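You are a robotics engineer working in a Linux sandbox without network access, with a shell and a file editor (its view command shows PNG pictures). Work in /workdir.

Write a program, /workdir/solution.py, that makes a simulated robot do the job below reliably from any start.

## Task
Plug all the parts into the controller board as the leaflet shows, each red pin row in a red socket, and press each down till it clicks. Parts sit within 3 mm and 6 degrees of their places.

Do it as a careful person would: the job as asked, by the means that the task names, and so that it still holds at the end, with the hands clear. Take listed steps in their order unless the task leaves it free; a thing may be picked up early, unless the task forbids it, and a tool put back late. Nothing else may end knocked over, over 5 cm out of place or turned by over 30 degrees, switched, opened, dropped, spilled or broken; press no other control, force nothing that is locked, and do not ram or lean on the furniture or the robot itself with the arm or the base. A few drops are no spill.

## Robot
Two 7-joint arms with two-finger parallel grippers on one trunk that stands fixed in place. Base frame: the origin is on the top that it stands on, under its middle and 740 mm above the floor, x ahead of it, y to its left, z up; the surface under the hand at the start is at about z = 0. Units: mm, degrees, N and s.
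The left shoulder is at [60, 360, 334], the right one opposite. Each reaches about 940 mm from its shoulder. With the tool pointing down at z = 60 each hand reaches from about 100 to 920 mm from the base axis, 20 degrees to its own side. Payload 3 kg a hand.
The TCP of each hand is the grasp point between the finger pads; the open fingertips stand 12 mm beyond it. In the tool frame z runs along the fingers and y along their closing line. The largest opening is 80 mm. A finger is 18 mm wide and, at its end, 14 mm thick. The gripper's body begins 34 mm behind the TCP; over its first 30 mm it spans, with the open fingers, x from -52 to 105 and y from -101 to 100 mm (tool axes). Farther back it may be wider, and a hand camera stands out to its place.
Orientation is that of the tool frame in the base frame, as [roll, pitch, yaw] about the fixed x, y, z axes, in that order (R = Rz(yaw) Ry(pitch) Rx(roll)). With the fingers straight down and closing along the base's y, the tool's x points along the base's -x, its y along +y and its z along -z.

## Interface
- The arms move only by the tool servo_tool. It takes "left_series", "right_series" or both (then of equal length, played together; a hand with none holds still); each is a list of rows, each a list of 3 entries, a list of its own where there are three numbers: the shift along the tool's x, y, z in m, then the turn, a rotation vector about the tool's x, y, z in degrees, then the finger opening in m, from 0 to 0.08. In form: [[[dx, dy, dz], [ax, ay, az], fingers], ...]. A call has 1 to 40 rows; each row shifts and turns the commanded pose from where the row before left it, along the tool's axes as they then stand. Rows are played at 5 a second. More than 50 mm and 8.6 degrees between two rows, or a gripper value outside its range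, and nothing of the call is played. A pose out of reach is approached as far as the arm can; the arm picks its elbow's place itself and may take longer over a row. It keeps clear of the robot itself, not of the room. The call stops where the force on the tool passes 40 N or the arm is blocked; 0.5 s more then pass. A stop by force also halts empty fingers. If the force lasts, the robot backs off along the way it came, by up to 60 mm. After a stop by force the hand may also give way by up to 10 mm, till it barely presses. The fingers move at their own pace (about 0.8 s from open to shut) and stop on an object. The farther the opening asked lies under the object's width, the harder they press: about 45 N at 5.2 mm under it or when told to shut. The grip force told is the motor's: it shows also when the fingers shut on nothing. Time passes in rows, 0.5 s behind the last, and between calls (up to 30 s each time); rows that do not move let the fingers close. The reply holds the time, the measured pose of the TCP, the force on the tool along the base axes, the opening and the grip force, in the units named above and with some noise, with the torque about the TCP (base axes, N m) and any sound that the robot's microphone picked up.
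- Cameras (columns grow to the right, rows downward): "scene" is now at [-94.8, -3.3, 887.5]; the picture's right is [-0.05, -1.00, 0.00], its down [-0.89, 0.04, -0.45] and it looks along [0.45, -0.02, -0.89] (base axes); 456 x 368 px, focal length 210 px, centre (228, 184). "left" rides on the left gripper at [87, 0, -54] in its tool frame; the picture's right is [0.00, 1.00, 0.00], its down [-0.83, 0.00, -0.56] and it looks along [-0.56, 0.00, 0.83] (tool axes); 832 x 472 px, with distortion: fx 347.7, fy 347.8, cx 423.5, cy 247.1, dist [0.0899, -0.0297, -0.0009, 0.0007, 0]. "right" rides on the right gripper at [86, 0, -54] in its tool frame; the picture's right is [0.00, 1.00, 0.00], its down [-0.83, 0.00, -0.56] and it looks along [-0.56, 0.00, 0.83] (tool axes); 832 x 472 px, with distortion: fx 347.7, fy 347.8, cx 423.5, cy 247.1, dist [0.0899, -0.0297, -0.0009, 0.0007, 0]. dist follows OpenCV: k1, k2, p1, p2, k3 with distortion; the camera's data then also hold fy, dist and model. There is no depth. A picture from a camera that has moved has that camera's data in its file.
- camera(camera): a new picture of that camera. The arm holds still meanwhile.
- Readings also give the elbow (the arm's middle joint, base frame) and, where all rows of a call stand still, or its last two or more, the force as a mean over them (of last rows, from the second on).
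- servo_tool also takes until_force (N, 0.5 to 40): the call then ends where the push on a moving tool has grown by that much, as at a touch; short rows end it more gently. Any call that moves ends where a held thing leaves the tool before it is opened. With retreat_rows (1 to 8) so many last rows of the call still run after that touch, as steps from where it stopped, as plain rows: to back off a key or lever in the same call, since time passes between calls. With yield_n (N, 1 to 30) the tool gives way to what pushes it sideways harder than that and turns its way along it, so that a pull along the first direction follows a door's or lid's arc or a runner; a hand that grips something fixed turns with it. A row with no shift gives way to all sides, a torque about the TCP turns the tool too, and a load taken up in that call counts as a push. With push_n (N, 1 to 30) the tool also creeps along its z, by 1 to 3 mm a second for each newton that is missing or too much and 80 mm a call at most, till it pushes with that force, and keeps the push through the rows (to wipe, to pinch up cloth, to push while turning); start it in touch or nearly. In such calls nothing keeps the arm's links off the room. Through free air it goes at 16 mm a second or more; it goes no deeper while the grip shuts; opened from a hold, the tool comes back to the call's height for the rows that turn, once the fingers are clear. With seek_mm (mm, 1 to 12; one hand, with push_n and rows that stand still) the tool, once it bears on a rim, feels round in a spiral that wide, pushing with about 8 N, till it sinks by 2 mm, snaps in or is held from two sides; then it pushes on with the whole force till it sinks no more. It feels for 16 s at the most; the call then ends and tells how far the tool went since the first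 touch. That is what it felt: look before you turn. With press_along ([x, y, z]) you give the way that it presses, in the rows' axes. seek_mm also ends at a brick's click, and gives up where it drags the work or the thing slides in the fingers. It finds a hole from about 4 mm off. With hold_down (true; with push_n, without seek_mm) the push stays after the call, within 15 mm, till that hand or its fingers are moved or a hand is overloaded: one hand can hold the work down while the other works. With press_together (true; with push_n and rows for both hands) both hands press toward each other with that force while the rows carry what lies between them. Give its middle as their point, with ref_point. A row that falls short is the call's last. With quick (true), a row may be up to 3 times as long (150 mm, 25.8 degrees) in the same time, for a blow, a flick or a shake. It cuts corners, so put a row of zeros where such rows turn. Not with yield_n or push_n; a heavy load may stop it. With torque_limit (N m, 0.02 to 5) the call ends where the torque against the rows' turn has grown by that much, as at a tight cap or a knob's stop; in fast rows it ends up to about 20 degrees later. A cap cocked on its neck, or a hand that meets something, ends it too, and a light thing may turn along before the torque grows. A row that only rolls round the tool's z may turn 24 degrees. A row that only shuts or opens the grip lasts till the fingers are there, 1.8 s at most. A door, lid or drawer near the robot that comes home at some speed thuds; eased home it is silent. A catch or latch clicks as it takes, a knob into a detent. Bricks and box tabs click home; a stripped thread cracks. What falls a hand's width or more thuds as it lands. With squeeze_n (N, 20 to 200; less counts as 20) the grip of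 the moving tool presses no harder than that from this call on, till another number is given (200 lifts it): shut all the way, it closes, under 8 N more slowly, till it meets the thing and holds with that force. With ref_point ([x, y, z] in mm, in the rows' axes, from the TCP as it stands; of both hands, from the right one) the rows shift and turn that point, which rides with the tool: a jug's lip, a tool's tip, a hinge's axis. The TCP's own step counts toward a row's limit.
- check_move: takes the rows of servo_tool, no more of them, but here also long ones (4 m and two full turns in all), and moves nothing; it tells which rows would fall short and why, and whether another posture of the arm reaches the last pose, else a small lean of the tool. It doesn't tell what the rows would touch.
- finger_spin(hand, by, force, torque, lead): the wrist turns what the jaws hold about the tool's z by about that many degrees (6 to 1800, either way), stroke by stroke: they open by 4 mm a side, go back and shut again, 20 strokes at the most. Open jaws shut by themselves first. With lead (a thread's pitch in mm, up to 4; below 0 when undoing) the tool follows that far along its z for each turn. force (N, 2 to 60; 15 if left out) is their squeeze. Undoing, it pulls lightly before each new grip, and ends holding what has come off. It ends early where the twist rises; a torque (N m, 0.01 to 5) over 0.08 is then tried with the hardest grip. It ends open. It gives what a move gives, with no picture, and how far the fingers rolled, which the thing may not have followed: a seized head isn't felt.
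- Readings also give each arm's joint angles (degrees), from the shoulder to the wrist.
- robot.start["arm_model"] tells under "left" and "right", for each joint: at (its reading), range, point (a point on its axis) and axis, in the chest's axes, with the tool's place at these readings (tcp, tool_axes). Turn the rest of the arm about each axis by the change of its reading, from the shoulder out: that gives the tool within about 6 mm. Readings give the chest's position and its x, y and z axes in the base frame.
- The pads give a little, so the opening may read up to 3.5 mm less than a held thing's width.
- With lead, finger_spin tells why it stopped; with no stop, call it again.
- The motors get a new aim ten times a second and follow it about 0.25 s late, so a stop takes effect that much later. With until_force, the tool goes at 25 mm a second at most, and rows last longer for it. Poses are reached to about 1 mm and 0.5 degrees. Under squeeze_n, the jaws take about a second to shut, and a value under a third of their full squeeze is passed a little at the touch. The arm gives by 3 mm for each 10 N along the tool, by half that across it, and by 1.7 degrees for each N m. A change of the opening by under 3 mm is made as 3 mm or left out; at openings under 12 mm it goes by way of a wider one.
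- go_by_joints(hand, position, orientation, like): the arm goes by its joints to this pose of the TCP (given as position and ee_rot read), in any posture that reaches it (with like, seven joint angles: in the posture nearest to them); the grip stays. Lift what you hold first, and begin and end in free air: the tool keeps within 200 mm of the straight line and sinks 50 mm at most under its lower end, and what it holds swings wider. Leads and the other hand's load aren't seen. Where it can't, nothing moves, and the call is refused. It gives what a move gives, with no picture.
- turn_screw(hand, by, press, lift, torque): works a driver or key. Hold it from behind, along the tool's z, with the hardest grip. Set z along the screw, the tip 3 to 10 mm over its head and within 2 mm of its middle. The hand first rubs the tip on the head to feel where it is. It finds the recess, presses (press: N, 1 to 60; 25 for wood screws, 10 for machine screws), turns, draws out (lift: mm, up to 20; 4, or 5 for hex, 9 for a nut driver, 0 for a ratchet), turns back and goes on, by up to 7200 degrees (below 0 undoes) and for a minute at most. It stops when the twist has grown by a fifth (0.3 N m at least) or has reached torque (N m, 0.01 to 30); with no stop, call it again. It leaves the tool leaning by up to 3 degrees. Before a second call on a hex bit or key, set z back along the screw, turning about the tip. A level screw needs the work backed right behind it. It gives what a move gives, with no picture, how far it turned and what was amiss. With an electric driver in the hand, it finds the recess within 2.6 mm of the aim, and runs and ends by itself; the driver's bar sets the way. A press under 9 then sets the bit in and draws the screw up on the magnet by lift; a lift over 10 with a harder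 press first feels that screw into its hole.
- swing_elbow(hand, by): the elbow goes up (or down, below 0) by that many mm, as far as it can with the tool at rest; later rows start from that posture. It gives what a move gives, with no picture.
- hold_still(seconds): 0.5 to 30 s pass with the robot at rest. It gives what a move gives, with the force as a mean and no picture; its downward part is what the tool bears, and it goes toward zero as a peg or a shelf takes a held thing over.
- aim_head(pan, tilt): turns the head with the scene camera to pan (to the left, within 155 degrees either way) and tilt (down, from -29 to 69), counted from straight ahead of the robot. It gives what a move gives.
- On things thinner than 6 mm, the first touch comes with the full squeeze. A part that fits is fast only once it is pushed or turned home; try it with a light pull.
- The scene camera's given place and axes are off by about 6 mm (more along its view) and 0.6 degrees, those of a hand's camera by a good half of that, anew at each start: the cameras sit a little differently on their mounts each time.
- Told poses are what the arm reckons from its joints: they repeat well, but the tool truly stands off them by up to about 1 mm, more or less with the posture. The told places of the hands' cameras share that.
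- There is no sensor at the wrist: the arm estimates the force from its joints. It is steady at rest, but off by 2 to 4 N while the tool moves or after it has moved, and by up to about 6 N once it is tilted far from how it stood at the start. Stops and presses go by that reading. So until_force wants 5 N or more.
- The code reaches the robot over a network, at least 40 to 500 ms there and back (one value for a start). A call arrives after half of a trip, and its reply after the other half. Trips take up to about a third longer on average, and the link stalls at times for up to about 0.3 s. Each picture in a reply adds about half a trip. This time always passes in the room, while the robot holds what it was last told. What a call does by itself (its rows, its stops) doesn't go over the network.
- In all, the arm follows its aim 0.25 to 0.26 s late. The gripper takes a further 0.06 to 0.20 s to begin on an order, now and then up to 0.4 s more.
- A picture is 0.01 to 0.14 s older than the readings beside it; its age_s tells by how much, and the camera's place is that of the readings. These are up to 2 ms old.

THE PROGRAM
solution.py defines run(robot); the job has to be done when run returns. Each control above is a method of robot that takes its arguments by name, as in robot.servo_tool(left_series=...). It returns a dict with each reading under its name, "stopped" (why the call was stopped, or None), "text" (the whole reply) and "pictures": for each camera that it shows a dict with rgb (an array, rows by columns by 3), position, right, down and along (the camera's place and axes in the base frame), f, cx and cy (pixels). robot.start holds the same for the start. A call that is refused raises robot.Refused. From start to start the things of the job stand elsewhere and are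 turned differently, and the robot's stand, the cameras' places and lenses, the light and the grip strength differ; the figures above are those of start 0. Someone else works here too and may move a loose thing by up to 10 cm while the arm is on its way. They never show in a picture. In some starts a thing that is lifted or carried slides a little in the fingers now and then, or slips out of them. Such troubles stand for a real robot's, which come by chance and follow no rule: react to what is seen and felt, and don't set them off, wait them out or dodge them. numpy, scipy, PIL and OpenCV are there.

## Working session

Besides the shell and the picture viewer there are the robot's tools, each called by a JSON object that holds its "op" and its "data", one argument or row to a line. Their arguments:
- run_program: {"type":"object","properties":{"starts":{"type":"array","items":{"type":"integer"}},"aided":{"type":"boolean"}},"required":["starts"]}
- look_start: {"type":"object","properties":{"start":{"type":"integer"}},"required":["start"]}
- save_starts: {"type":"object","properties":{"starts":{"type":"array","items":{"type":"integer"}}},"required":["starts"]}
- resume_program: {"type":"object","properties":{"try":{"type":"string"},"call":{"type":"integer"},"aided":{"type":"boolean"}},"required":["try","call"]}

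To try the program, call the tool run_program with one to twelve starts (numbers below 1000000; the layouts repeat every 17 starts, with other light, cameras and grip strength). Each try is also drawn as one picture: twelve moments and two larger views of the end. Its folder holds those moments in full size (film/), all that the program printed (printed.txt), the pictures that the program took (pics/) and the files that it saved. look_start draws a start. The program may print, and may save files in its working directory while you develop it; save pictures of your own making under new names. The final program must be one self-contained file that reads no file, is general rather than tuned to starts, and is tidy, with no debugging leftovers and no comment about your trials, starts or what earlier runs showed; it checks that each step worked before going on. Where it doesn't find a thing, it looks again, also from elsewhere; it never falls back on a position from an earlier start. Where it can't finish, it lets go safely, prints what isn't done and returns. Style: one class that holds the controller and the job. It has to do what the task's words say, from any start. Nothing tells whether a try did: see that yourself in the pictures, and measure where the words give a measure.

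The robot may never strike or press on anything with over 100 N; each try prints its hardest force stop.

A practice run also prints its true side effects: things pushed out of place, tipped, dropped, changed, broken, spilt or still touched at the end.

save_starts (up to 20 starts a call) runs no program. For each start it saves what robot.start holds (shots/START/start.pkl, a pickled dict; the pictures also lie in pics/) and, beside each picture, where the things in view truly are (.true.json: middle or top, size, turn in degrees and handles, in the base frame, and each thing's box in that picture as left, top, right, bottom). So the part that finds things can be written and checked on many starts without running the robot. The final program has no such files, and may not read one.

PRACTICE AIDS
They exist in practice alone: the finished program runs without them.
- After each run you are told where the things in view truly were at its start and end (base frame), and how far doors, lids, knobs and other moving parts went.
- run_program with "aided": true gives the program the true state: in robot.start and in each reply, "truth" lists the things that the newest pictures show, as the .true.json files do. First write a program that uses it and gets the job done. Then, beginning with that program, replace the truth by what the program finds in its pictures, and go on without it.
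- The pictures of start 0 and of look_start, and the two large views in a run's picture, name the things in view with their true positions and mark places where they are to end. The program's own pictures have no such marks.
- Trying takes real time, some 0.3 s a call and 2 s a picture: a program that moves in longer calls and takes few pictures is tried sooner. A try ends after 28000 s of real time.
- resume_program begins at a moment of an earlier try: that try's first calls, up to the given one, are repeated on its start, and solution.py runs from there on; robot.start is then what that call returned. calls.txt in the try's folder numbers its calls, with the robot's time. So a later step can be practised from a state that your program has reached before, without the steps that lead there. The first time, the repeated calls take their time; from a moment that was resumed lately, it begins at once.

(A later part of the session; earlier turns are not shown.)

```bash
cd /workdir; cat src/g_look.py src/h_stock.py
```

```text
    # ----- looking -----

    def ground(self, without=None):
        """The boxes that a loose part can lie on."""
        return np.vstack([placed(self.mat, np.vstack([TABLE.boxes, TRAY.boxes])), placed(self.board, BOARD_HULL),
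                          *[placed(part.pose, part.kind.hull) for part in self.lying(without) if part.step]])

    def lying(self, without=None):
        """The parts that are in no hand."""
        return [part for part in self.parts if part.pose is not None and part is not without]

    def loose(self, without=None):
        return [part for part in self.lying(without) if part.step is None]

    def seats(self, step):
        """The poses in which a step's part sits in the board."""
        kind, x, y = step
        return self.board @ shift(x, y, SEAT) @ kind.twins[:1 if kind is KNOB else 2]

    def move_board(self, T):
        """Take a new pose for the board and for the parts in it."""
        for part in self.parts:
            if part.step:
                part.pose = T @ inverse(self.board) @ part.pose
        self.board = T

    def scenery(self, without=None):
        """The boxes that the arms have to keep off."""
        if self.mat is None:
            return UNKNOWN_ROOM
        return np.vstack([self.ground(without), placed(self.mat, FENCES), placed(self.leaflet, LEAFLET.boxes),
                          self.clutter, *[placed(part.pose, part.kind.hull) for part in self.loose(without)]])

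    def around(self, without=None, board=True):
        """What is known to be in the pictures, as one shape."""
        things = [(self.mat, TABLE), (self.mat, TRAY),
                  (np.eye(4), shaped(np.vstack([placed(self.leaflet, swollen(LEAFLET.boxes, 3)), self.clutter])))]
        things += [(part.pose, shaped(swollen(part.kind.hull, 1))) for part in self.lying(without)]
        things += [(self.tool(hand) @ part.grip, shaped(swollen(part.kind.hull, 1)))
                   for hand, part in self.held.items() if part not in (None, without)]
        return joined(*things, *[(self.board, BOARD)] * board)

    def look(self, hand):
        """A picture from a hand's camera, with the parts of the robot that may hide things in it."""
        self.glide(hand, rest=1)
        picture = self.listen(self.robot.camera(camera=hand))["pictures"][hand]
        other, tool = OTHER[hand], self.tool(hand)
        balls = arm_shape(self.arms[other], self.joints(other)[None])[1][0]
        robot = np.vstack([placed(tool, swollen(hand_boxes(self.width(hand) + 2.5)[:6], 1)),
                           placed(self.tool(other), swollen(hand_boxes(self.width(other) + 2.5), 1.5)),
                           [box(ball, [1.8 * radius] * 3) for ball, radius in zip(balls, ARM_RADII)],
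                           swollen(self.stand, 6)])
        return Record(lens=self.lens[hand], image=picture["rgb"].astype(np.float32) / 255, hand=hand,
                      pose=tool @ self.mount[hand], robot=shaped(robot))

    def look_from(self, hands, target, ways, costs):
        """A picture of a point, or None, by the cheapest of the ways: heading, downward pitch, roll, distance."""
        rot = turn("z", ways[:, 0]) @ turn("y", np.minimum(ways[:, 1], 90) - 90) @ LOOKING_DOWN @ turn("z", ways[:, 2])
        cameras, offers = pose(rot, target - rot[..., 2] * ways[:, 3:]), []
        for hand in hands:
            busy = self.held[OTHER[hand]] is not None
            q, cost = self.postures(hand, cameras @ inverse(self.mount[hand]), self.load(hand), self.scenery(), 12,
                                    self.joints(OTHER[hand]) if busy else None)
            offers += [(cost[k] + costs[k], hand, q[k], busy) for k in np.argsort(cost + costs)[:2]]
        for cost, hand, q, busy in sorted(offers, key=lambda offer: offer[0]):
            if cost < 25 and self.travel(hand, q, other_stays=busy):
                return self.look(hand)
        return None

    def look_at(self, hand, target, distance, heading, pitch, leeway=20):
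        """Take the camera to where it looks at a point along about this heading and downward pitch."""
        ways = grid(np.arange(-leeway, leeway + 1, 20), (0, 10, 20), (-30, 0, 30), (0, 25, 60))
        return self.look_from([hand], target, ways + [heading, pitch, 0, distance],
                              np.abs(ways) @ [0.6 / leeway ** 0.7, 0.12, 0.05, 0.1])

    def close_views(self, spot):
        """Two pictures of a spot from different sides."""
        ways = grid(np.arange(0, 360, 40) + self.random.uniform(0, 40), (58, 76), range(0, 360, 45), (170, 240))
        costs, views = (ways[:, 1] - 58) / 15 + (ways[:, 3] - 170) / 15, []
        for _ in range(2):
            view = self.look_from(HANDS, spot, ways, costs)
            if view:
                views.append(view)
                along = (turn("z", ways[:, 0]) @ turn("y", ways[:, 1]))[..., 0]
                costs = costs + np.maximum(42 - angle(along, view.pose[:3, 2]), 0) / 4
        return views

    # ----- getting to know the work place -----

    def find_kit(self, views):
        """Find the mat with the board on it, and the leaflet behind it, in pictures from high up."""
        shape = joined((np.eye(4), TRAY), (np.eye(4), shaped(BOARD.boxes[:2], BOARD.colour[:2])))
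        patches = [whole_picture(view, TABLE) for view in views]
        places = grid(range(180, 600, 30), range(-360, 361, 30), range(-170, 0, 10))
        T = pose(turn("z", places[:, 2]), places * [1, 1, 0])
        T = climb(shape, patches, T[np.argsort(-rate(shape, patches, T, 12))[:6]], (15, 15, 0), (0, 0, 4),
                  (8, 8, 4, 4, 2, 2, 2))[0]
        if judge(shape, patches, T).mean < 0.8:
            return False
        self.mat = T
        self.move_board(T)
        self.find_leaflet(views)
        return True

    def find_leaflet(self, views):
        """Find the line behind the mat where the bare table ends and the leaflet begins."""
        places = grid(range(-150, 151, 20), range(134, 330, 8), range(-16, 17, 4))
        T = self.mat @ pose(turn("z", places[:, 2]), places * [1, 1, 0])
        patches = [whole_picture(view, joined((self.mat, TABLE), (self.mat, TRAY))) for view in views]
        T = T[np.argsort(-rate(LEAFLET_FOOT, patches, T, 4))[:6]]
        self.leaflet = climb(LEAFLET_FOOT, patches, T, (8, 5, 0), (0, 0, 2), (3, 3, 1.5, 1.5, 1, 1))[0]

    def sight_board(self, view, turns=(0,)):
        """The pose of the bare board as one picture shows it, or None."""
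        patches = cuts([view], corners(placed(self.board, BOARD.boxes)), 20, self.around(board=False))
        found = []
        for T in self.board @ pose(turn("z", np.array(turns))):
            T = climb(BOARD, patches, np.array([T] * 3), (5, 5, 3), (0.2, 0.2, 1), (3, 3, 1.5, 1.5, 0.7, 0.7))[0]
            found.append(judge(BOARD, patches, align(BOARD, patches, T, 50, 50, smears=(2, 2, 1, 1, 0.5, 0.5, 0, 0))))
        found = max(found, key=lambda one: one.score)
        return found.pose if found.mean > 1.2 and found.seen > 0.5 else None

    def sight_pads(self, views, mount, opening):
        """Where the camera sees the point between its hand's open pads, given about how it is mounted."""
        shape, hidden = finger_pads(opening), placed(shift(y=opening / 2), PAD_COVERS)
        hidden = shaped(np.vstack([hidden, placed(HALF_TURNS[1], hidden)]))
        patches = [cut(Record(lens=view.lens, image=view.image, pose=mount, robot=hidden), corners(shape.boxes), 6,
                       NOTHING) for view in views]
        return (inverse(mount) @ align(shape, patches, np.eye(4), 20, 1e-3, smears=(3, 2, 2, 1, 1, 0.5, 0, 0)))[:3, 3]

    def calibrate(self, hand):
        """Learn how a camera truly sits on its hand, from the board and the hand's own pads."""
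        views, cameras, boards = [], [], []
        for heading, pitch in ((0, 75), (-90, 55), (-170, 75), (-45, 65), (45, 70)):
            view = self.look_at(hand, carry(self.board, PCB * UP), 230, heading * SIDE[hand], pitch)
            board = view and self.sight_board(view, (0,) if boards else (0, 180))
            if board is not None:
                self.move_board(upright(board))
                views.append(view)
                cameras.append(view.pose)
                boards.append(inverse(view.pose) @ board @ shift(z=PCB))
            if len(views) == 3:
                break
        else:
            return []
        board_at = lambda x: self.board @ twist([*x[6:9], 0, 0, x[9]])

        def misfit(x, pads):
            error = twist(x[:6])
            off = untwist(inverse(board_at(x) @ shift(z=PCB)) @ np.array(cameras) @ error @ np.array(boards))
            return np.r_[(off / np.repeat([0.5, 0.002], 3)).ravel(), x[:6] / np.repeat([3, 0.006], 3),
                         board_at(x)[2, 3] / 2, carry(self.mount[hand] @ error, pads).ravel() / 0.3]

        x = least_squares(misfit, np.zeros(10), loss="soft_l1", x_scale="jac", args=(np.zeros((0, 3)),)).x
        pads = self.sight_pads(views, self.mount[hand] @ twist(x[:6]), self.width(hand))
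        x = least_squares(misfit, x, loss="soft_l1", x_scale="jac", args=(pads,)).x
        self.move_board(board_at(x))
        for camera in (self.mount[hand], *[view.pose for view in views]):
            camera[:] = camera @ twist(x[:6])
        return views

    def survey(self, hand, places):
        """Pictures straight down on places given in the mat's frame."""
        views = [self.look_at(hand, carry(self.mat, (x, y, MAT)), 280, heading, 85, 40) for x, y, heading in places]
        return [view for view in views if view]

    def get_bearings(self, jitter=0):
        """Find the kit, calibrate the cameras on it, and take pictures of all that lies round it."""
        for hand in HANDS:
            self.asked[hand] = 80
            self.glide(hand, shift(z=max(350 - self.tool(hand)[2, 3], 1)) @ self.tool(hand))
        overviews = []
        for x, y in ((330, 190), (430, 260), (260, 130)):
            overviews += [self.look_at(hand, np.array([x, y * SIDE[hand], 0]), 480, 0, 85) for hand in HANDS]
            if self.find_kit([view for view in overviews if view]):
                break
        else:
            return []
        near, wide, boards = [], [], []
        for hand in HANDS:
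            self.travel(OTHER[hand], self.rest_posture(OTHER[hand]))
            views, side = self.calibrate(hand), SIDE[hand]
            if not views:
                return []
            boards.append(self.board)
            near += views
            wide += self.survey(hand, [(-250 * side, -90, -60 * side), (-230 * side, 90, 0)]
                                + self.random.normal(0, jitter, (2, 3)))
        self.move_board(boards[0] @ twist(untwist(inverse(boards[0]) @ boards[1]) / 2))
        self.mat = self.board @ pose(turn("z", 180 * (self.board[1, 0] * self.mat[1, 0] < 0)))
        patches = [whole_picture(view, shaped(placed(self.board, BOARD.boxes[:2]))) for view in wide]
        self.mat = align(TRAY, patches, self.mat, (20, 20, 0.01), (0.01, 0.01, 10), smears=(2, 1, 1, 0))
        self.find_leaflet(wide)
        return near + wide
    # ----- finding the parts -----

    def missing(self):
        """The kinds of which fewer parts are known than the leaflet asks for, once for each lacking part."""
        return [kind for kind in KINDS for _ in range(sum(step[0] is kind for step in STEPS)
                                                      - sum(part.kind is kind for part in self.parts))]

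    def top_view(self, views):
        """Points a little over the ground, 2 mm apart, and how much each colour stands out there."""
        xs, ys = np.arange(-540, 541, 2), np.arange(-320, 321, 2)
        points = carry(self.mat, grid(xs, ys, [0]))
        on_mat = (np.abs(grid(xs, ys)) < TRAY.size[:2] / 2).all(1)
        points[on_mat, 2] = floor_heights(points[on_mat, :2], self.ground()[:8])
        points[:, 2] += 7
        total, weights, around = np.zeros((len(COLOUR), len(points)), np.float32), 1e-6, self.around()
        for view in views:
            patch = whole_picture(view, around)
            v, u, seen = sighted(patch, points)
            weight = seen * (200 / np.linalg.norm(points - view.pose[:3, 3], axis=1)).astype(np.float32) ** 2
            total += np.maximum(evidence(patch, range(len(COLOUR)))[:, v, u], 0) * weight
            weights = weights + weight
        total *= point_gaps(points, np.vstack([self.stand, self.clutter])).min(1) > 14
        colours = (total / weights).reshape(-1, len(xs), len(ys))
        thick = cv2.morphologyEx(colours.max(0), cv2.MORPH_OPEN, np.ones((3, 3), np.uint8))
        return points.reshape(len(xs), len(ys), 3), np.minimum(colours, thick)

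    def note_clutter(self, points, colours):
        """Whatever stands out and is broader than any part is something to keep off."""
        foreign = (blur(colours[COLOUR["foreign"]], 1) > 1.8).astype(np.uint8)
        disc = cv2.getStructuringElement(cv2.MORPH_ELLIPSE, (27, 27))
        broad = cv2.morphologyEx(foreign, cv2.MORPH_OPEN, disc)
        for _ in range(15):
            broad = cv2.dilate(broad, None) & foreign
        cells = points[5::10, 5::10][blur(broad.astype(np.float32), 3)[5::10, 5::10] > 0.3]
        self.clutter = np.array([box((x, y, 20), (26, 26, 40), self.mat[:3, :3]) for x, y, _ in cells]).reshape(-1, 5, 3)

    def patches_at(self, views, spot, kind, without=None, count=3):
        """The clearest few pictures of the place where a part may be."""
        room, around, found = corners(box(spot, [0.8 * np.linalg.norm(kind.shape.size)] * 3)), self.around(without), []
        for view in sorted(views, key=lambda view: np.linalg.norm(view.pose[:3, 3] - spot)):
            patch = cut(view, room, 3, around) if len(found) < count else None
            if patch and sighted(patch, spot + 4 * UP + grid((-6, 0, 6), (-6, 0, 6), [0]))[2].mean() > 0.6:
                found.append(patch)
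        return found

    def take_stock(self, views, first=False):
        """Add the missing parts that the pictures show, the surest first."""
        tried = {}
        for least, spill in ((22, 0.35), (14, 0.7), (9, 1.5)):
            if not self.missing():
                break
            points, colours = self.top_view(views)
            if first and not tried:
                self.note_clutter(points, colours)
                points, colours = self.top_view(views)
            offers = []
            for kind in [kind for kind in KINDS if kind in self.missing()]:
                heat = blur(colours[kind.shape.palette].max(0) + colours[kind.shape.colour[0]], kind.shape.size.max() / 10)
                for spot in [spot for other, spot in self.empty if other is kind]:
                    heat[np.linalg.norm(points[..., :2] - spot[:2], axis=-1) < 10] = 0
                for _ in range(self.missing().count(kind) + 2):
                    peak = np.unravel_index(heat.argmax(), heat.shape)
                    if heat[peak] < 0.4:
                        break
                    heat[np.linalg.norm(points - points[peak], axis=-1) < 0.8 * kind.shape.size.max()] = 0
                    if (kind.name, peak) not in tried:
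                        patches = self.patches_at(views, points[peak], kind)
                        tried[kind.name, peak] = patches and search(kind, patches, points[peak], self.ground())
                    offers += [(kind, tried[kind.name, peak])] if tried[kind.name, peak] else []
            for kind, found in sorted(offers, key=lambda offer: -offer[1].edges - offer[1].score / 60):
                others = np.vstack([NOTHING.boxes, *[placed(part.pose, part.kind.hull) for part in self.lying()]])
                if (kind in self.missing() and found.edges > least and found.spill < min(spill, found.mean + 0.4)
                        and box_gaps(placed(found.pose, kind.hull), others).min() > -2):
                    self.parts.append(Record(kind=kind, pose=alike(kind, found.pose, self.board), lead=0.0,
                                             grip=None, hold=None, step=None, clicked=False, tries=0))

    def forget(self, part, spot):
        """Give up where a part was thought to be, and look for it round that spot."""
        covered = [other for other in self.loose() if np.linalg.norm(other.pose[:2, 3] - spot[:2]) < 50]
        self.parts = [other for other in self.parts if other is not part and other not in covered]
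        hand, (x, y, _) = HANDS[int(spot[1] < 0)], carry(inverse(self.mat), spot)
        self.take_stock(self.survey(hand, [(x + 45 * way, y.clip(-110, 90), 40 * (way - SIDE[hand])) for way in (-1, 1)]))

    def inspect(self, part):
        """Measure a loose part from close by; tells whether it is where it was thought to be."""
        kind, spot = part.kind, middle_of(part.kind, part.pose)
        patches = self.patches_at(self.close_views(spot), spot, kind, part)
        found = patches and search(kind, patches, spot, self.ground(), [part.pose])
        if not (found and found.edges > 10.5 and found.share > 0.2 and found.mean > found.spill - 0.9):
            self.empty += [(kind, spot)] * (part.tries == 0)
            self.forget(part, spot)
            return False
        part.pose, part.lead = grounded(kind, alike(kind, found.pose, part.pose), self.ground()), found.lead
        return True

    def start_afresh(self):
        """Look the whole work place over again, from other places, for all parts that are not plugged in."""
        views = self.get_bearings(jitter=25)
        if views:
            self.parts = [part for part in self.parts if part.step]
            self.take_stock(views)

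    def locate(self, kind):
        """A loose part of a kind, measured just now."""
        self.empty = []
        for _ in range(4):
            parts = sorted([part for part in self.loose() if part.kind is kind], key=lambda part: part.tries)
            if not parts:
                self.start_afresh()
            elif self.inspect(parts[0]):
                return parts[0]
        raise Setback("it is nowhere to be seen")

    def measure(self, part, views, T, doubt, slip=None):
        """Fit a part that should be at T. It may also have slipped, if that explains the pictures better."""
        kind = part.kind
        patches = cuts(views, corners(placed(T, kind.hull)), 14, self.around(part))
        need(patches, "it is out of sight")
        found = refine(kind, patches, T, doubt, part.lead)
        if slip:
            starts = climb(kind.shape, patches, np.array([T] * 4), *slip[:2], (1, 0.7, 0.5, 0.3), *slip[2:])
            slipped = max((refine(kind, patches, start, slip, part.lead, T)
                           for start in distinct(kind, np.array([T, *starts]), 1.5, 5, 3)), key=lambda one: one.edges)
            found = slipped if slipped.edges > 1.04 * found.edges + 0.2 else found
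        found.pose, found.patches = alike(kind, found.pose, T), patches
        return found
```

```bash
cd /workdir; cat src/i_handle.py
```

```text
    # ----- picking up, passing on and putting down -----

    def obstacles(self, spot, without):
        boxes = np.vstack([self.scenery(without), self.barred])
        return boxes[point_gaps(spot[None], boxes)[0] < 150]

    def seat_cost(self, part, seats):
        return seating(seats, self.obstacles(seats[0, :3, 3], part))

    def seat_stances(self, hand, step, grips, part):
        """For grips that carry their parts to a step's seats: the postures over those, and the costs."""
        seats = self.seats(step)
        tools = (seats[:, None] @ grips.tool).reshape(-1, 4, 4)
        q, cost = self.stances(hand, shift(z=45) @ tools, tools, hand_boxes(grips.opening.max()))
        strain = np.array([self.seat_cost(part, seat[None])(grips) for seat in seats])
        return q.reshape(len(seats), -1, 7), 0.25 * cost.reshape(len(seats), -1) + strain - strain.min(0), strain

    def choose_grip(self, part, step):
        """The hand, the grip and the posture to begin with, by the easiest way from here into the socket."""
        columns = np.array([arm.shoulder[:2] for arm in self.arms.values()])
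        pick, offers = picking(part.pose, self.obstacles(part.pose[:3, 3], part), columns), []
        plans = [([[pick]], 12)]
        if step:
            put = self.seat_cost(part, self.seats(step))
            plans = [([[pick, put]], 0), ([[pick, firm], [put]], 1.5), ([[pick, firm], [firm], [put]], 4), *plans]
        for demands, trouble in plans:
            if offers and min(offer[0] for offer in offers) < trouble + 4.5:
                break
            chains = plan_grips(part.kind, demands, self.random)
            for hand in HANDS if chains else ():
                first, last = (bundled([chain.grips[k] for chain in chains]) for k in (0, -1))
                tools = part.pose @ first.coming
                q, cost = self.stances(hand, tools @ shift(z=-50), tools, hand_boxes(first.opening.max()))
                cost = 0.25 * cost + [trouble + chain.cost for chain in chains]
                if demands != [[pick]]:
                    cost += self.seat_stances(hand if len(demands) % 2 else OTHER[hand], step, last, part)[1].min(0)
                cost += self.random.exponential(0.7 * part.tries, len(cost))
                if np.isfinite(cost.min()):
                    offers.append((cost.min(), hand, some_of(first, cost.argmin()), q[cost.argmin()]))
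        return min(offers, key=lambda offer: offer[0])[1:] if offers else None

    def reach(self, hand, goal, floor=None):
        """Feel the open fingers' way to a pose. If a floor lies just under it, find that by touch first."""
        self.glide(hand, goal @ shift(z=(inverse(goal) @ self.tool(hand))[2, 3]))
        if self.glide(hand, goal @ shift(z=-4), pace=5, until_force=9):
            free = self.glide(hand, goal if floor is None else shift(z=-floor - 1.5) @ goal, pace=1.5, until_force=6)
            above = self.tool(hand)[2, 3] - goal[2, 3]
            if floor is not None and above < 2.5:
                goal = goal if free else shift(z=above + max(floor, 0.3)) @ goal
                self.glide(hand, goal)
        return goal if apart(self.tool(hand), goal)[0] < 2.5 else None

    def back_off(self, hand, mm=45):
        return self.glide(hand, self.tool(hand) @ shift(z=-mm), pace=5, until_force=15)

    def grasp(self, hand, part, grip, goal):
        """Shut the fingers that have come to the goal; if they hold no such part, draw back and give up."""
        if goal is not None:
            self.fingers(hand, 0)
        if goal is None or self.width(hand) < 2 or (abs(self.width(hand) + 1 - grip.width) > 3 and grip.rough < 1.5):
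            self.fingers(hand, grip.opening)
            self.back_off(hand)
            raise Setback("the fingers do not get hold of it")
        short = (inverse(self.tool(hand)) @ goal)[:3, 3] * [1, 0, 1]
        part.grip, part.hold, part.pose = shift(*short) @ inverse(grip.tool), grip, None
        self.held[hand] = part

    def pull_free(self, hand, height=10):
        """Lift gently; a part that sticks is rocked until it comes."""
        start = self.tool(hand)
        for rock in np.tile([[1.5, 0], [0, 1.5]], (5, 1)):
            if self.glide(hand, shift(z=height) @ start, pace=1.5, until_force=10) or self.width(hand) < 2:
                return
            pulled = shift(z=self.tool(hand)[2, 3] + 3.5 - start[2, 3]) @ start
            self.glide(hand, pulled @ shift(*rock), pulled @ shift(*-rock), pulled, pace=1.5, rest=1)
            if self.tool(hand)[2, 3] > start[2, 3] + height - 2:
                return
            self.glide(hand, self.tool(hand))
        self.let_go(hand)
        raise Setback("it sticks fast")

    def pick_up(self, part, step):
        """Take a loose part; returns the hand that has it, or None if the fingers have no room round it."""
        choice = self.choose_grip(part, step)
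        part.tries += 1
        if choice is None:
            return None
        hand, grip, q = choice
        self.fingers(hand, grip.opening)
        need(self.travel(hand, q), "the arm finds no way to it")
        found = self.measure(part, [self.look(hand)], part.pose, ((1.5, 1.5, 0.6), 1.5))
        off, turned = apart(found.pose, part.pose)
        need(found.edges > 4 and found.share > 0.15 and off < 5 and turned < 10, "it has been moved")
        part.pose, part.lead = found.pose, found.lead
        goal = part.pose @ grip.coming
        tips = corners(placed(goal, hand_boxes(grip.opening)[:2])).reshape(-1, 3)
        floor = (tips[:, 2] - floor_heights(tips[:, :2], self.ground())).min()
        self.grasp(hand, part, grip, self.reach(hand, goal, floor if abs(floor) < 2 else None))
        self.pull_free(hand)
        self.glide(hand, shift(z=50) @ self.aim[hand], pace=15)
        need(self.width(hand) > 2, "it slips out of the fingers")
        return hand

    def side_view(self, hand):
        """The other camera's picture, if it can be had, of the far side of a hand's part."""
        part, tool = self.held[hand], self.tool(hand)
        heading = np.degrees(np.arctan2(tool[1, 0], tool[0, 0]))
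        view = self.look_at(OTHER[hand], middle_of(part.kind, tool @ part.grip), 185, heading, 25, 100)
        self.travel(OTHER[hand], self.rest_posture(OTHER[hand]), other_stays=True)
        return [view] if view else []

    def examine(self, hand, views, fresh=False):
        """Measure how a part sits in the fingers; between the pads it mostly slides and swivels."""
        need(self.width(hand) > 2, "it slips out of the fingers")
        part, tool = self.held[hand], self.tool(hand)
        doubt = ((1.2, 0.4, 1), (1.5, 4, 2)) if fresh else ((0.7, 0.4, 0.5), (1, 1.2, 1))
        expected, doubt, slip = tool @ part.grip, (*doubt, tool[:3, :3]), ((3, 1, 3), (5, 12, 4), tool[:3, :3])
        found = self.measure(part, views, expected, doubt, slip)
        if found.share < 0.25 and len(views) == 1:
            found = self.measure(part, views + self.side_view(hand), expected, doubt, slip)
        if found.share < 0.25:
            middles = [middle_of(part.kind, expected), carry(tool, 10 * UP)]
            elsewhere = max(search_free(part.kind, found.patches, middles), key=lambda one: one.edges)
            found = elsewhere if elsewhere.edges > 1.3 * found.edges + 2 else found
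        need(found.edges > 3 and found.share > 0.12, "it cannot be made out in the fingers")
        part.grip, part.lead = inverse(tool) @ found.pose, found.lead
        part.hold.tool = inverse(part.grip)

    def meeting(self, giver, grip):
        """Postures in which one hand holds its part out and the other stands before it, or None."""
        taker, scenery = OTHER[giver], self.scenery()
        tools = {giver: self.held[giver].hold.tool, taker: grip.tool}
        askew = sum(angle(TURNS @ tools[hand][:3, 2], np.array([0.15, -SIDE[hand], -0.9])) ** 2 for hand in HANDS)
        foam = min(carry(self.mat, grid((-220, 220), [0], [0]))[:, 1], key=abs)
        places = grid((330, 410), (0, foam), (140, 220, 300))
        P = pose(TURNS[np.argsort(askew)[:30], None], places).reshape(-1, 4, 4)
        give, cost = self.postures(giver, P @ tools[giver], self.load(giver), scenery, 15)
        take, more = self.postures(taker, P @ grip.tool @ shift(z=-50), hand_boxes(grip.opening), scenery, 15)
        cost += more + P[:, 2, 3] / 60 + 1.5 * (P[:, 1, 3] == 0)
        for k in np.argsort(cost)[:min(15, np.isfinite(cost).sum())]:
            coming = follow(self.arms[taker], take[k], P[k] @ grip.tool)
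            leaving = follow(self.arms[giver], give[k], P[k] @ tools[giver] @ shift(z=-50))
            if (coming is not None and leaving is not None
                    and self.room(taker, take[k:k + 1], hand_boxes(grip.opening), scenery, give[k])[0] > 8
                    and self.room(taker, coming[-1:], PALM[-1:], scenery, give[k])[0] > 5
                    and self.room(giver, leaving[-1:], PALM, scenery)[0] > 8):
                return cost[k], give[k], take[k]
        return None

    def choose_meeting(self, giver, step):
        """The other hand's grip and both postures for passing a part on, on the easiest way to its socket."""
        part, offers = self.held[giver], []
        put = self.seat_cost(part, self.seats(step))
        for demands, hand, trouble in (([[put]], OTHER[giver], 0), ([[firm], [put]], giver, 2.5)):
            if offers and min(offer[0] for offer in offers) < trouble + 5:
                break
            chains = plan_grips(part.kind, demands, self.random, part.hold)
            if chains:
                cost = self.seat_stances(hand, step, bundled([chain.grips[-1] for chain in chains]), part)[1].min(0)
                cost += [trouble + chain.cost for chain in chains]
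                for k in np.argsort(cost)[:min(4, np.isfinite(cost).sum())]:
                    meeting = self.meeting(giver, chains[k].grips[0])
                    offers += [(cost[k] + 0.15 * meeting[0], chains[k].grips[0], *meeting[1:])] if meeting else []
        need(offers, "the other hand cannot take it over")
        return min(offers, key=lambda offer: offer[0])[1:]

    def hand_over(self, giver, step):
        """Pass a part to the other hand for a better grip; returns the hand that has it in the end."""
        part, taker = self.held[giver], OTHER[giver]
        grip, give, take = self.choose_meeting(giver, step)
        self.fingers(taker, grip.opening)
        need(self.travel(giver, give) and self.travel(taker, take, other_stays=True), "the hands do not meet")
        view, planned = self.look(taker), part.hold.tool
        self.examine(giver, [self.look(giver), view])
        if apart(planned, part.hold.tool)[1] > 20 or passing(part.hold, grip) > 5:
            return giver
        found = self.measure(part, [view], self.tool(giver) @ part.grip, (0.8, 0.3))
        opening = part.hold.opening
        self.grasp(taker, part, grip, self.reach(taker, found.pose @ grip.tool))
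        self.held[giver] = None
        self.fingers(giver, opening)
        self.back_off(giver, 50)
        self.examine(taker, [self.look(taker), self.look(giver)], fresh=True)
        return taker

    def let_go(self, hand):
        part, self.held[hand] = self.held[hand], None
        part.pose = self.tool(hand) @ part.grip
        self.fingers(hand, max(part.hold.opening, self.width(hand) + 5))
        self.back_off(hand)

    def put_down(self, hand):
        """Lay a hand's part on a free, level spot within easy reach."""
        spots = carry(self.mat, grid(range(-420, 421, 20), range(-80, 81, 20), [0]))
        floors = floor_heights(spots[:, None, :2] + grid((-35, 0, 35), (-35, 0, 35)), self.ground())
        spots[:, 2] = floors.max(1)
        others = np.vstack([self.barred, self.scenery()[len(self.ground()):]])
        cost = (np.linalg.norm(spots - self.tool(hand)[:3, 3], axis=1) / 80 + np.abs(spots[:, 1]) / 200
                + np.maximum(350 - spots[:, 0], 0) / 25 + np.maximum(55 - point_gaps(spots, others).min(1), 0) / 4
                + 99 * ((np.ptp(floors, axis=1) > 1) | (spots[:, 2] > FOAM + 1)))
        best, rot = np.argsort(cost)[:36:2], turn("z", np.arange(0, 360, 45)) @ DOWN
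        depth = corners(self.load(hand))[..., 2].max()
        tools = pose(rot, spots[best, None] + depth * UP).reshape(-1, 4, 4)
        q, effort = self.stances(hand, shift(z=50) @ tools, tools, self.load(hand))
        for k in np.argsort(effort + 2 * np.repeat(cost[best], len(rot)))[:min(8, np.isfinite(effort).sum())]:
            if self.travel(hand, q[k]):
                self.glide(hand, shift(z=6) @ tools[k], pace=5, until_force=9)
                break
        self.glide(hand, shift(z=-self.tool(hand)[2, 3]) @ self.aim[hand], pace=2, until_force=6)
        self.let_go(hand)

    def empty_hands(self):
        """Put down what is held, and look for what has been lost."""
        for hand, part in self.held.items():
            if part is None:
                continue
            self.glide(hand, rest=4)
            if self.width(hand) > 2:
                self.put_down(hand)
            else:
                self.held[hand] = None
                self.fingers(hand, 80)
                self.forget(part, self.tool(hand)[:3, 3])
```

```bash
cd /workdir; cat src/j_job.py src/z_run.py dev.py e6.py; cat rp.py
```

```text
    # ----- plugging in -----

    def sight_socket(self, view, step):
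        """Correct the board's pose by what a picture shows round a step's socket."""
        seat = self.seats(step)[0]
        patches = cuts([view], corners(box(seat[:3, 3] - 6 * UP, (110, 100, 12), seat[:3, :3])), 0,
                       self.around(board=False))
        need(patches, "its socket is out of sight")
        boards = [align(SOCKETS, patches, self.board, (2, 2, 0.8), (0.3, 0.3, 1), smears=(2, 1, 0.5, 0, 0))]
        if edge_match(SOCKETS, patches, boards[0])[1] < 0.45:
            moved = climb(BOARD, patches, np.array([self.board] * 3), (4, 4, 1), (0.5, 0.5, 1), (2, 1, 0.7, 0.5))[0]
            boards += [align(SOCKETS, patches, T, 5, 2, smears=(3, 2, 2, 1, 1, 0.5, 0, 0)) for T in (self.board, moved)]
        shares = [edge_match(SOCKETS, patches, T)[1] - 0.05 * (T is not boards[0]) for T in boards]
        need(max(shares) > 0.22, "the board is not where it was")
        self.move_board(boards[np.argmax(shares)])

    def line_up(self, hand, step, twin, side_views=()):
        """Look at a held part and its socket; returns the pose of the tool that would seat it."""
        view = self.look(hand)
        self.examine(hand, [view, *side_views])
        self.sight_socket(view, step)
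        return self.seats(step)[twin] @ self.held[hand].hold.tool

    def height_in(self, step, T):
        """How high a part at T stands over a step's seat; infinite unless its pins are over their holes."""
        seat = alike(step[0], self.seats(step)[0], T)
        (x, y, z), turned = (inverse(seat) @ T)[:3, 3], apart(seat, T)[1]
        return max(z, turned / 3) if np.hypot(x, y) < 2.2 and z < step[0].entry + 1.5 and turned < 13 else np.inf

    def press(self, hand, force, goal):
        """Push straight down, step by step up to a force, and ease off as soon as something clicks."""
        clicks, pauses = self.clicks, 0
        while self.clicks == clicks and pauses < 2 and self.tool(hand)[2, 3] > goal[2, 3] - 5:
            missing = force - np.linalg.norm(self.force(hand))
            pauses += missing < 3
            if not self.glide(hand, shift(z=-np.clip(0.25 * missing, 0.1, 3)) @ self.aim[hand], rest=1):
                break
        self.glide(hand, self.tool(hand))

    def seek(self, hand, mm):
        """Feel round for the holes under a light push."""
        self.glide(hand, rest=8, push_n=16, seek_mm=mm, press_along=(-self.tool(hand)[2, :3]).tolist())
        self.aim[hand] = shift(z=-0.3 * self.force(hand)[2]) @ self.tool(hand)

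    def push_in(self, hand, goal, seek_mm):
        """Set a held part on its socket and press it in; tells whether it has clicked."""
        clicks, entered = self.clicks, goal[2, 3] + self.held[hand].kind.entry - 2
        self.glide(hand, shift(z=-1) @ goal, pace=1.5, until_force=6)
        if self.clicks == clicks:
            self.press(hand, 15, goal)
        if self.clicks == clicks and self.tool(hand)[2, 3] > entered:
            self.seek(hand, seek_mm)
        if self.clicks == clicks and self.tool(hand)[2, 3] < entered + 0.5:
            self.press(hand, 35, goal)
        return self.clicks > clicks

    def plug_in(self, hand, step):
        """Press a held part into its socket and let go; tells whether the grip allowed that."""
        part, entry = self.held[hand], step[0].entry
        for attempt in range(3):
            q, cost, strain = self.seat_stances(hand, step, some_of(part.hold, None), part)
            twin = cost.argmin()
            if strain[twin, 0] > 7.5 or np.isinf(cost[twin, 0]):
                return False
            need(self.travel(hand, q[twin, 0]), "the arm finds no way to its socket")
            goal = self.line_up(hand, step, twin, self.side_view(hand) if attempt else [])
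            for height in (entry + 5, entry + 2):
                strain = self.seat_cost(part, self.seats(step)[twin, None])(some_of(part.hold, None))[0]
                if strain > 11 or apart(self.tool(hand), goal)[1] > 25:
                    self.glide(hand, shift(z=30) @ self.aim[hand])
                    return False
                if not self.glide(hand, shift(z=height) @ goal, pace=5, until_force=9):
                    self.glide(hand, shift(z=30) @ self.aim[hand])
                    raise Setback("something is in the way over its socket")
                goal = self.line_up(hand, step, twin) if height > entry + 3 else goal
            clicked = self.push_in(hand, goal, 1.5 + 0.5 * attempt)
            if not clicked:
                self.line_up(hand, step, twin)
            if clicked or self.height_in(step, self.tool(hand) @ part.grip) < entry - 2:
                self.let_go(hand)
                part.step, part.clicked, part.pose = step, clicked, self.seats(step)[twin]
                self.secure(part, [self.look(hand)])
                return True
            self.pull_free(hand, entry + 4)
            self.glide(hand, shift(z=25) @ self.aim[hand])
        raise Setback("its pins do not find the holes")

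    def stands(self, part, views):
        """How high over its seat the pictures show a part; infinite if it is not in there, the right way round."""
        seat = alike(part.kind, self.seats(part.step)[0], part.pose)
        part.lead = min(part.lead, 30)
        found = self.measure(part, views, seat, ((0.7, 0.7, 1.5), 1.5), (3, 8))
        return self.height_in(part.step, found.pose) if found.edges > 3 and found.share > 0.12 else np.inf

    def press_home(self, part):
        """Press on a part's top with shut fingers."""
        top = part.pose @ shift(z=corners(part.kind.hull)[..., 2].max())
        tools = top @ pose(turn("z", np.arange(0, 360, 30)) @ DOWN, TIP * UP)
        tight = crowding(box_gaps(placed(tools, hand_boxes(0)), self.obstacles(top[:3, 3], part)).min(1) - 3)
        tight += np.abs(tools[:, :3, 1] @ top[:3, int(part.kind.shape.size[0] > part.kind.shape.size[1])])
        offers = []
        for hand in HANDS:
            q, cost = self.stances(hand, shift(z=40) @ tools, tools, hand_boxes(0))
            k = (0.2 * cost + tight).argmin()
            offers.append((0.2 * cost[k] + tight[k], hand, q[k], tools[k]))
        cost, hand, q, tool = min(offers, key=lambda offer: offer[0])
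        self.fingers(hand, 0)
        need(np.isfinite(cost) and self.travel(hand, q), "the arm finds no way to press it")
        if self.glide(hand, shift(z=8) @ tool, pace=5, until_force=9):
            clicks = self.clicks
            self.glide(hand, shift(z=-3) @ tool, pace=1.5, until_force=6)
            if self.clicks == clicks:
                self.press(hand, 35, tool)
            part.clicked |= self.clicks > clicks
        self.glide(hand, shift(z=40) @ tool)
        self.fingers(hand, 40)

    def secure(self, part, views):
        """Make sure that a part is pressed home and sits right; otherwise it counts as loose again."""
        for attempt in range(4):
            height = self.stands(part, views)
            if height < 1.6 and (part.clicked or attempt > 1):
                return
            if attempt == 3 or (np.isinf(height) and attempt):
                break
            if np.isfinite(height) and (attempt or not part.clicked):
                self.press_home(part)
            views = self.close_views(part.pose[:3, 3])
        part.step, part.clicked = None, False
        raise Setback("it does not click home")

    # ----- the job -----

    def make_room(self, part):
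        """Move the nearest loose part away from one that the fingers cannot get at."""
        others = [other for other in self.loose() if other is not part and apart(other.pose, part.pose)[0] < 90]
        for other in sorted(others, key=lambda other: apart(other.pose, part.pose)[0]):
            hand = self.inspect(other) and self.pick_up(other, None)
            if hand:
                return self.put_down(hand)

    def fit(self, step):
        """One attempt at a step of the leaflet."""
        part = self.locate(step[0])
        for place in self.open_steps():
            if place[0] is part.kind and part.tries < 2 and np.isfinite(self.height_in(place, part.pose)):
                part.step, part.tries, part.pose = place, 2, alike(part.kind, self.seats(place)[0], part.pose)
                return self.secure(part, self.close_views(part.pose[:3, 3]))
        hand = self.pick_up(part, step)
        if hand is None:
            self.make_room(part)
        need(hand, "the fingers have no room round it")
        need(part.hold.rough < 1.5, "it has to be laid down where the fingers have more room")
        self.examine(hand, [self.look(hand)], fresh=True)
        for _ in range(5):
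            if self.plug_in(hand, step):
                return
            hand = self.hand_over(hand, step)
        raise Setback("no grip on it suits its socket")

    def review(self):
        """Look the full board over once more, from two sides."""
        views = [view for x in (-55, 55) for view in self.close_views(carry(self.board, (x, 0, SEAT)))]
        for part in [part for part in self.parts if part.step]:
            spot = part.pose[:3, 3]
            self.secure(part, sorted(views, key=lambda view: angle(view.pose[:3, 2], spot - view.pose[:3, 3]))[:3])

    def open_steps(self):
        return [step for step in STEPS if all(part.step != step for part in self.parts)]

    def assemble(self):
        """Work through the leaflet, trying each step again after a setback."""
        for jitter in (0, 25, 25):
            views = self.get_bearings(jitter)
            if views:
                break
        else:
            return "the board is nowhere to be seen"
        self.take_stock(views, first=True)
        setbacks = dict.fromkeys([*STEPS, None], 0)
        while True:
            step = next(iter(self.open_steps()), None)
            try:
                self.empty_hands()
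                if setbacks[step] % 4 == 3:
                    self.start_afresh()
                if step is None:
                    return self.review()
                self.fit(step)
            except Setback as setback:
                setbacks[step] += 1
                if setbacks[step] == 12:
                    return str(setback)

    def finish(self, trouble):
        """Let go of everything, draw the arms back and tell what is not done."""
        with suppress(Setback):
            self.empty_hands()
        for hand in HANDS * 2:
            self.travel(hand, self.rest_posture(hand), other_stays=True)
        for hand in HANDS:
            self.fingers(hand, 80)
        if trouble:
            print("Not plugged in:", ", ".join(step[0].name for step in self.open_steps()), "-", trouble)
        else:
            print("All parts are plugged in.")
def run(robot):
    assembler = Assembler(robot)
    assembler.finish(assembler.assemble())
# dev wrapper appended to the build: records the replies, traces methods, saves snapshots
import io, pickle, time, traceback, copy, os
class Recorder:
    def __init__(s,robot):
        s.robot=robot; s.start=robot.start; s.Refused=robot.Refused; s.n=0; s.out=open('calls.pkl','wb'); s.dbg=open('dbg.txt','w'); s.t=0; s.stack=[]
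        s.put('start',{},robot.start)
    def put(s,name,kw,r):
        if isinstance(r,dict):
            r=dict(r); r['pictures']={c:{k:v for k,v in p.items() if k!='rgb'} for c,p in r.get('pictures',{}).items()}; s.t=r.get('time',s.t)
        pickle.dump((name,kw,r),s.out); s.out.flush()
    def __getattr__(s,name):
        def call(**kw):
            s.n+=1
            try: r=getattr(s.robot,name)(**kw)
            except s.Refused as e: s.put(name,kw,str(e)); s.note('REFUSED',name,str(e)[:200]); raise
            s.put(name,kw,r); t=r.get('text','')
            if r.get('stopped') or 'heard' in t: s.note('  !',name,str(r.get('stopped')).split(': ',1)[-1][:60],t[t.find('heard'):][:30] if 'heard' in t else '')
            return r
        return call
    def note(s,*a): print(f'{s.n:4d} {s.t:6.1f}',*a,file=s.dbg,flush=True)
class Saver(pickle.Pickler):
    def persistent_id(s,o):
        if o is Record: return 'Record'
        if isinstance(o,Record):
            if any(o is k for k in KINDS): return o.name
            if 'image' in vars(o): return ('view',o.n,o.hand,o.pose.tolist(),0,o.robot.boxes.tolist())
def brief(v):
    if isinstance(v,np.ndarray):
        if v.shape==(4,4): return '<%s z%s y%.0f>'%(np.round(v[:3,3],1).tolist(),np.round(v[:3,2],2).tolist(),np.degrees(np.arctan2(v[1,0],v[0,0])))
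        return str(np.round(v,1).tolist()) if v.size<8 else 'arr%s'%(v.shape,)
    if isinstance(v,Record):
        d=vars(v)
        if 'kind' in d: return d['kind'].name
        if 'name' in d: return d['name']
        if 'image' in d: return 'view'
        return '{'+' '.join(f'{k}={brief(x)}' for k,x in d.items() if k not in('patches','boxes','coming','touch','level'))+'}'
    if isinstance(v,(list,tuple)): return '['+' '.join(brief(x) for x in v[:6])+']'
    if isinstance(v,(float,np.floating)): return f'{v:.2f}'
    return str(v)
QUIET={'look_from','moved','listen','spacing','height_in','tool','joints','width','load','room','stand','postures','rest_posture','ground','lying','scenery','around','glide','settle','swing','look','route','force','fingers','travel','socket','where','look_at','clearance','reachable','seats','loose','move_board','steer','steady_look','stances','obstacles','seat_cost','seat_stances','missing','top_view','patches_at','open_steps','back_off','close_views','survey','sight_pads','note_clutter','find_leaflet','sight_board','meeting'}
def desc(g): return f"[{'xyz'[np.abs(g.tool[:3,1]).argmax()]}{g.width:.0f}/{g.opening:.0f} a{angle(g.tool[:3,2],-UP):.0f} tip{np.round(carry(g.tool,(0,0,TIP)),0).astype(int).tolist()} sk{apart(g.tool,g.coming)[1]:.0f} c{g.cost:.1f}]"
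def off(s,h):
    p=s.held[h]; T=s.tool(h)@(p.grip if p else shift(z=TIP)); d=[(inverse(s.seats(x)[0])@T)[:3,3] for x in STEPS]; return min(d,key=np.linalg.norm)
def traced(name,f):
    def g(s,*a,**k):
        R=s.robot; t=time.process_time(); R.depth=R.__dict__.get('depth',0)+1
        if name in SNAP and not s.robot.__dict__.get('nosnap') and R.__dict__.get('snap',True):
            fh=io.BytesIO(); sv=Saver(fh); sv.lens=s.lens; sv.dump(({k_:(v if k_!='reading' else {**v,'pictures':{}}) for k_,v in vars(s).items() if k_ not in('robot','lens','views')},{h:s.lens[h].light for h in HANDS},a,k))
            with open('snaps.pkl','ab') as out: pickle.dump((R.n,name,list(R.stack),fh.getvalue()),out)
        R.stack.append(name)
        if name in('press','seek','push_in'): p0=off(s,a[0]); c0=s.clicks
        try: r=f(s,*a,**k)
        except Setback as e: R.note(' '*R.depth+name,'SETBACK',e); raise
        finally: R.depth-=1; R.stack.pop()
        if name=='measure':
            d=inverse(a[2])@r.pose; R.note(' '*R.depth+'measure',len(a[1]),'d',np.round(a[2][:3,:3]@d[:3,3],1).tolist(),'%.1f deg e%.1f sh%.2f m%.1f sp%.1f seen%.2f lead%.0f'%(apart(d,np.eye(4))[1],r.edges,r.share,r.mean,r.spill,r.seen,r.lead))
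        elif name=='sight_socket': R.note(' '*R.depth+'board',brief(s.board),'%.2f'%np.degrees(np.arctan2(s.board[1,0],s.board[0,0])))
        elif name in('choose_grip','choose_meeting') and r:
            g=r[1] if name=='choose_grip' else r[0]; R.note(' '*R.depth+name,brief(a[0]),r[0] if name=='choose_grip' else '',desc(g),f'({time.process_time()-t:.0f})')
        elif name=='inspect': R.note(' '*R.depth+name,brief(a[0]),brief(a[0].pose),'lead%.0f'%a[0].lead,r,f'({time.process_time()-t:.0f})')
        elif name=='grasp': R.note(' '*R.depth+name,a[0],'w',s.width(a[0]),s.reading[a[0]+'_grasp_force'],'F',s.reading[a[0]+'_force'],'short',np.round((inverse(s.tool(a[0]))@a[3])[:3,3],1).tolist())
        elif name=='reach': R.note(' '*R.depth+name,brief(a[2]) if len(a)>2 else '','dz %.1f'%(r-a[1])[2,3] if r is not None else 'FAIL '+str(np.round((inverse(a[1])@s.tool(a[0]))[:3,3],1)))
        elif name in('press','seek','push_in'): R.note(' '*R.depth+name,a[1] if name!='push_in' else '','click' if s.clicks>c0 else '','from',np.round(p0,1).tolist(),'to',np.round(off(s,a[0]),1).tolist(),'F',s.reading[a[0]+'_force'])
        elif name not in QUIET|{'fit','examine','line_up','let_go','pick_up','locate','secure','plug_in','pull_free'} or (name in('travel','look_at') and not r): R.note(' '*R.depth+name,*[brief(x) for x in a],'->',brief(r),f'({time.process_time()-t:.1f})')
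        return r
    return g
SNAP={'fit','measure','sight_socket','choose_grip','choose_meeting','inspect','plug_in','examine','stands','take_stock','travel','put_down'}
_look=Assembler.look
def _numbered(s,h):
    v=_look(s,h); v.n=s.robot.n; return v
Assembler.look=_numbered
for _n,_f in list(vars(Assembler).items()):
    if callable(_f) and not _n.startswith('_') and _n not in QUIET-{'travel','look_at'}: setattr(Assembler,_n,traced(_n,_f))
LIMIT,GIVEUP=2000,4
class Dev(Assembler):
    count=None
    def fit(s,step):
        if s.reading['time']>LIMIT: raise TimeoutError('dev limit')
        s.robot.note('FIT',STEPS.index(step),step[0].name)
        s.robot.count[step]=s.robot.count.get(step,0)+1
        return Assembler.fit(s,step)
    def open_steps(s): return [x for x in Assembler.open_steps(s) if s.robot.count.get(x,0)<GIVEUP]
def run(robot):
    R=Recorder(robot); R.count={}; s=Dev(R)
    try: s.finish(s.assemble())
    except Exception: traceback.print_exc(file=R.dbg); R.dbg.flush(); print(traceback.format_exc()[-200:])
    print(round(s.reading['time']),s.clicks,round(time.process_time()),[STEPS.index(x) for x in Assembler.open_steps(s)],list(R.count.values()))
# replay helpers: load(src) gives the solution's namespace; Replay feeds recorded replies
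import pickle,glob,sys,os,numpy as np,cv2
cv2.setNumThreads(1)
def calls(run):
    f=open(run+'/calls.pkl','rb'); out=[]
    while True:
        try: out.append(pickle.load(f))
        except Exception: return out
_files={}
def picfile(run,n,c):
    if n==0: return f'{run}/pics/000_{c}.png'
    if run not in _files:
        F=sorted([f for f in glob.glob(run+'/pics/*.png') if not os.path.basename(f).startswith('000')],key=lambda f:int(os.path.basename(f).split('_')[0]))
        N=[k for k,x in enumerate(calls(run)) if x[0]=='camera']; _files[run]=dict(zip(N,F[-len(N):]))
    return _files[run][n]
def with_rgb(run,n,r):
    r=dict(r); r['pictures']={c:{**p,'rgb':cv2.imread(picfile(run,n,c))[...,::-1].copy()} for c,p in r.get('pictures',{}).items()}
    return r
class Replay:
    class Refused(Exception): pass
    class Done(Exception): pass
    def __init__(s,run,n=0,stop=10**9):
        s.run=os.path.abspath(run); s.C=calls(run); s.n=n; s.stop=stop; s.start=with_rgb(s.run,0,s.C[0][2])
    def __getattr__(s,name):
        def call(**kw):
            s.n+=1
            if s.n>=min(len(s.C),s.stop+1): raise s.Done()
            nm,k,r=s.C[s.n]
            if nm!=name: raise s.Done(f'diverged at {s.n}: {nm} vs {name}')
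            if isinstance(r,str): raise s.Refused(r)
            return with_rgb(s.run,s.n,r)
        return call
def mont(ims,n):
    ims=list(ims)
    while len(ims)%n: ims.append(ims[0]*0)
    return np.vstack([np.hstack(ims[i:i+n]) for i in range(0,len(ims),n)])
def source(): return ''.join(open(p).read()+'\n\n' for p in sorted(glob.glob('/workdir/src/[a-y]_*.py')))
def view_at(s,R,n):
    "the view of picture call n for assembler s"
    k=n
    while 'left_position' not in R.C[k][2]: k-=1
    s.reading=R.C[k][2]; R.n=n-1; s.robot=R
    return s.look(R.C[n][1]['camera'])
def show(v,shape,T,around,size=200,edges=True,border=3):
    g=sys.modules['__main__'].__dict__; cut,corners,placed,draw=(g[k] for k in('cut','corners','placed','draw'))
    p=cut(v,corners(placed(T,shape.boxes)),border,around,fine=4)
    if p is None: return np.zeros((size,size,3),np.uint8)
    d,f=draw(p,placed(T,shape.boxes)); lab=np.where((f>=0)&(d<p.hidden),shape.group[f//3]*3+f%3+1,0).astype(np.float32)
    n=max(p.image.shape[:2]); z=size/n; im=cv2.resize(p.image,None,fx=z,fy=z,interpolation=cv2.INTER_CUBIC); lab=cv2.resize(lab,im.shape[1::-1],interpolation=cv2.INTER_NEAREST)
    e=(np.diff(lab,axis=0)[:,1:]!=0)|(np.diff(lab,axis=1)[1:]!=0); w=im[:-1,:-1]
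    if edges: w[e]=w[e]*.5+np.array([0,.5,.5])
    out=np.zeros((size,size,3),np.float32); out[:im.shape[0],:im.shape[1]]=im[::-1,::-1][:size,:size]
    return (np.clip(out,0,1)**.75*255).astype(np.uint8)[...,::-1].copy()
def cached(S):
    g=sys.modules['__main__'].__dict__; D=pickle.load(open(f'/workdir/cache/{S}.pkl','rb')); R=Replay('/workdir/'+D['run']); s=g['Assembler'](R); vars(s).update(D['state'])
    for h in s.lens: s.lens[h].light=D['light'][h]
    for v in D['views']: v.image=v.image.astype(np.float32)/255; v.lens=s.lens[v.hand]
    return s,D['views'],D['truth']
import io,functools
@functools.lru_cache(64)
def _img(run,n,h): return cv2.imread(picfile(run,n,h))[...,::-1].astype(np.float32)/255
_R={}
def snaps(run,name=None,under=None):
    f=open((run if os.path.exists(run+'/snaps.pkl') else '/workdir/re/'+os.path.basename(run))+'/snaps.pkl','rb'); out=[]
    while True:
        try: x=pickle.load(f)
        except Exception: return out
        if (name is None or x[1]==name) and (under is None or under in x[2]): out.append((run,)+x)
def restore(snap):
    "assembler, args, kwargs at a snapshot"
    g=sys.modules['__main__'].__dict__; run,n,name,stack,data=snap
    if run not in _R: R=Replay(run); _R[run]=(R,g['Assembler'](R))
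    R,s0=_R[run]; s=object.__new__(g['Assembler']); vars(s).update(vars(s0)); R.n=n
    class L(pickle.Unpickler):
        def persistent_load(_,i):
            if i=='Record': return g['Record']
            if isinstance(i,str): return next(k for k in g['KINDS'] if k.name==i)
            return g['Record'](n=i[1],hand=i[2],pose=np.array(i[3]),tool=np.array(i[4]),robot=g['shaped'](np.array(i[5])),lens=s.lens[i[2]],image=_img(R.run,i[1],i[2]))
    state,light,a,k=L(io.BytesIO(data)).load(); vars(s).update(state)
    for h in light: s.lens[h].light=light[h]
    return s,a,k
```

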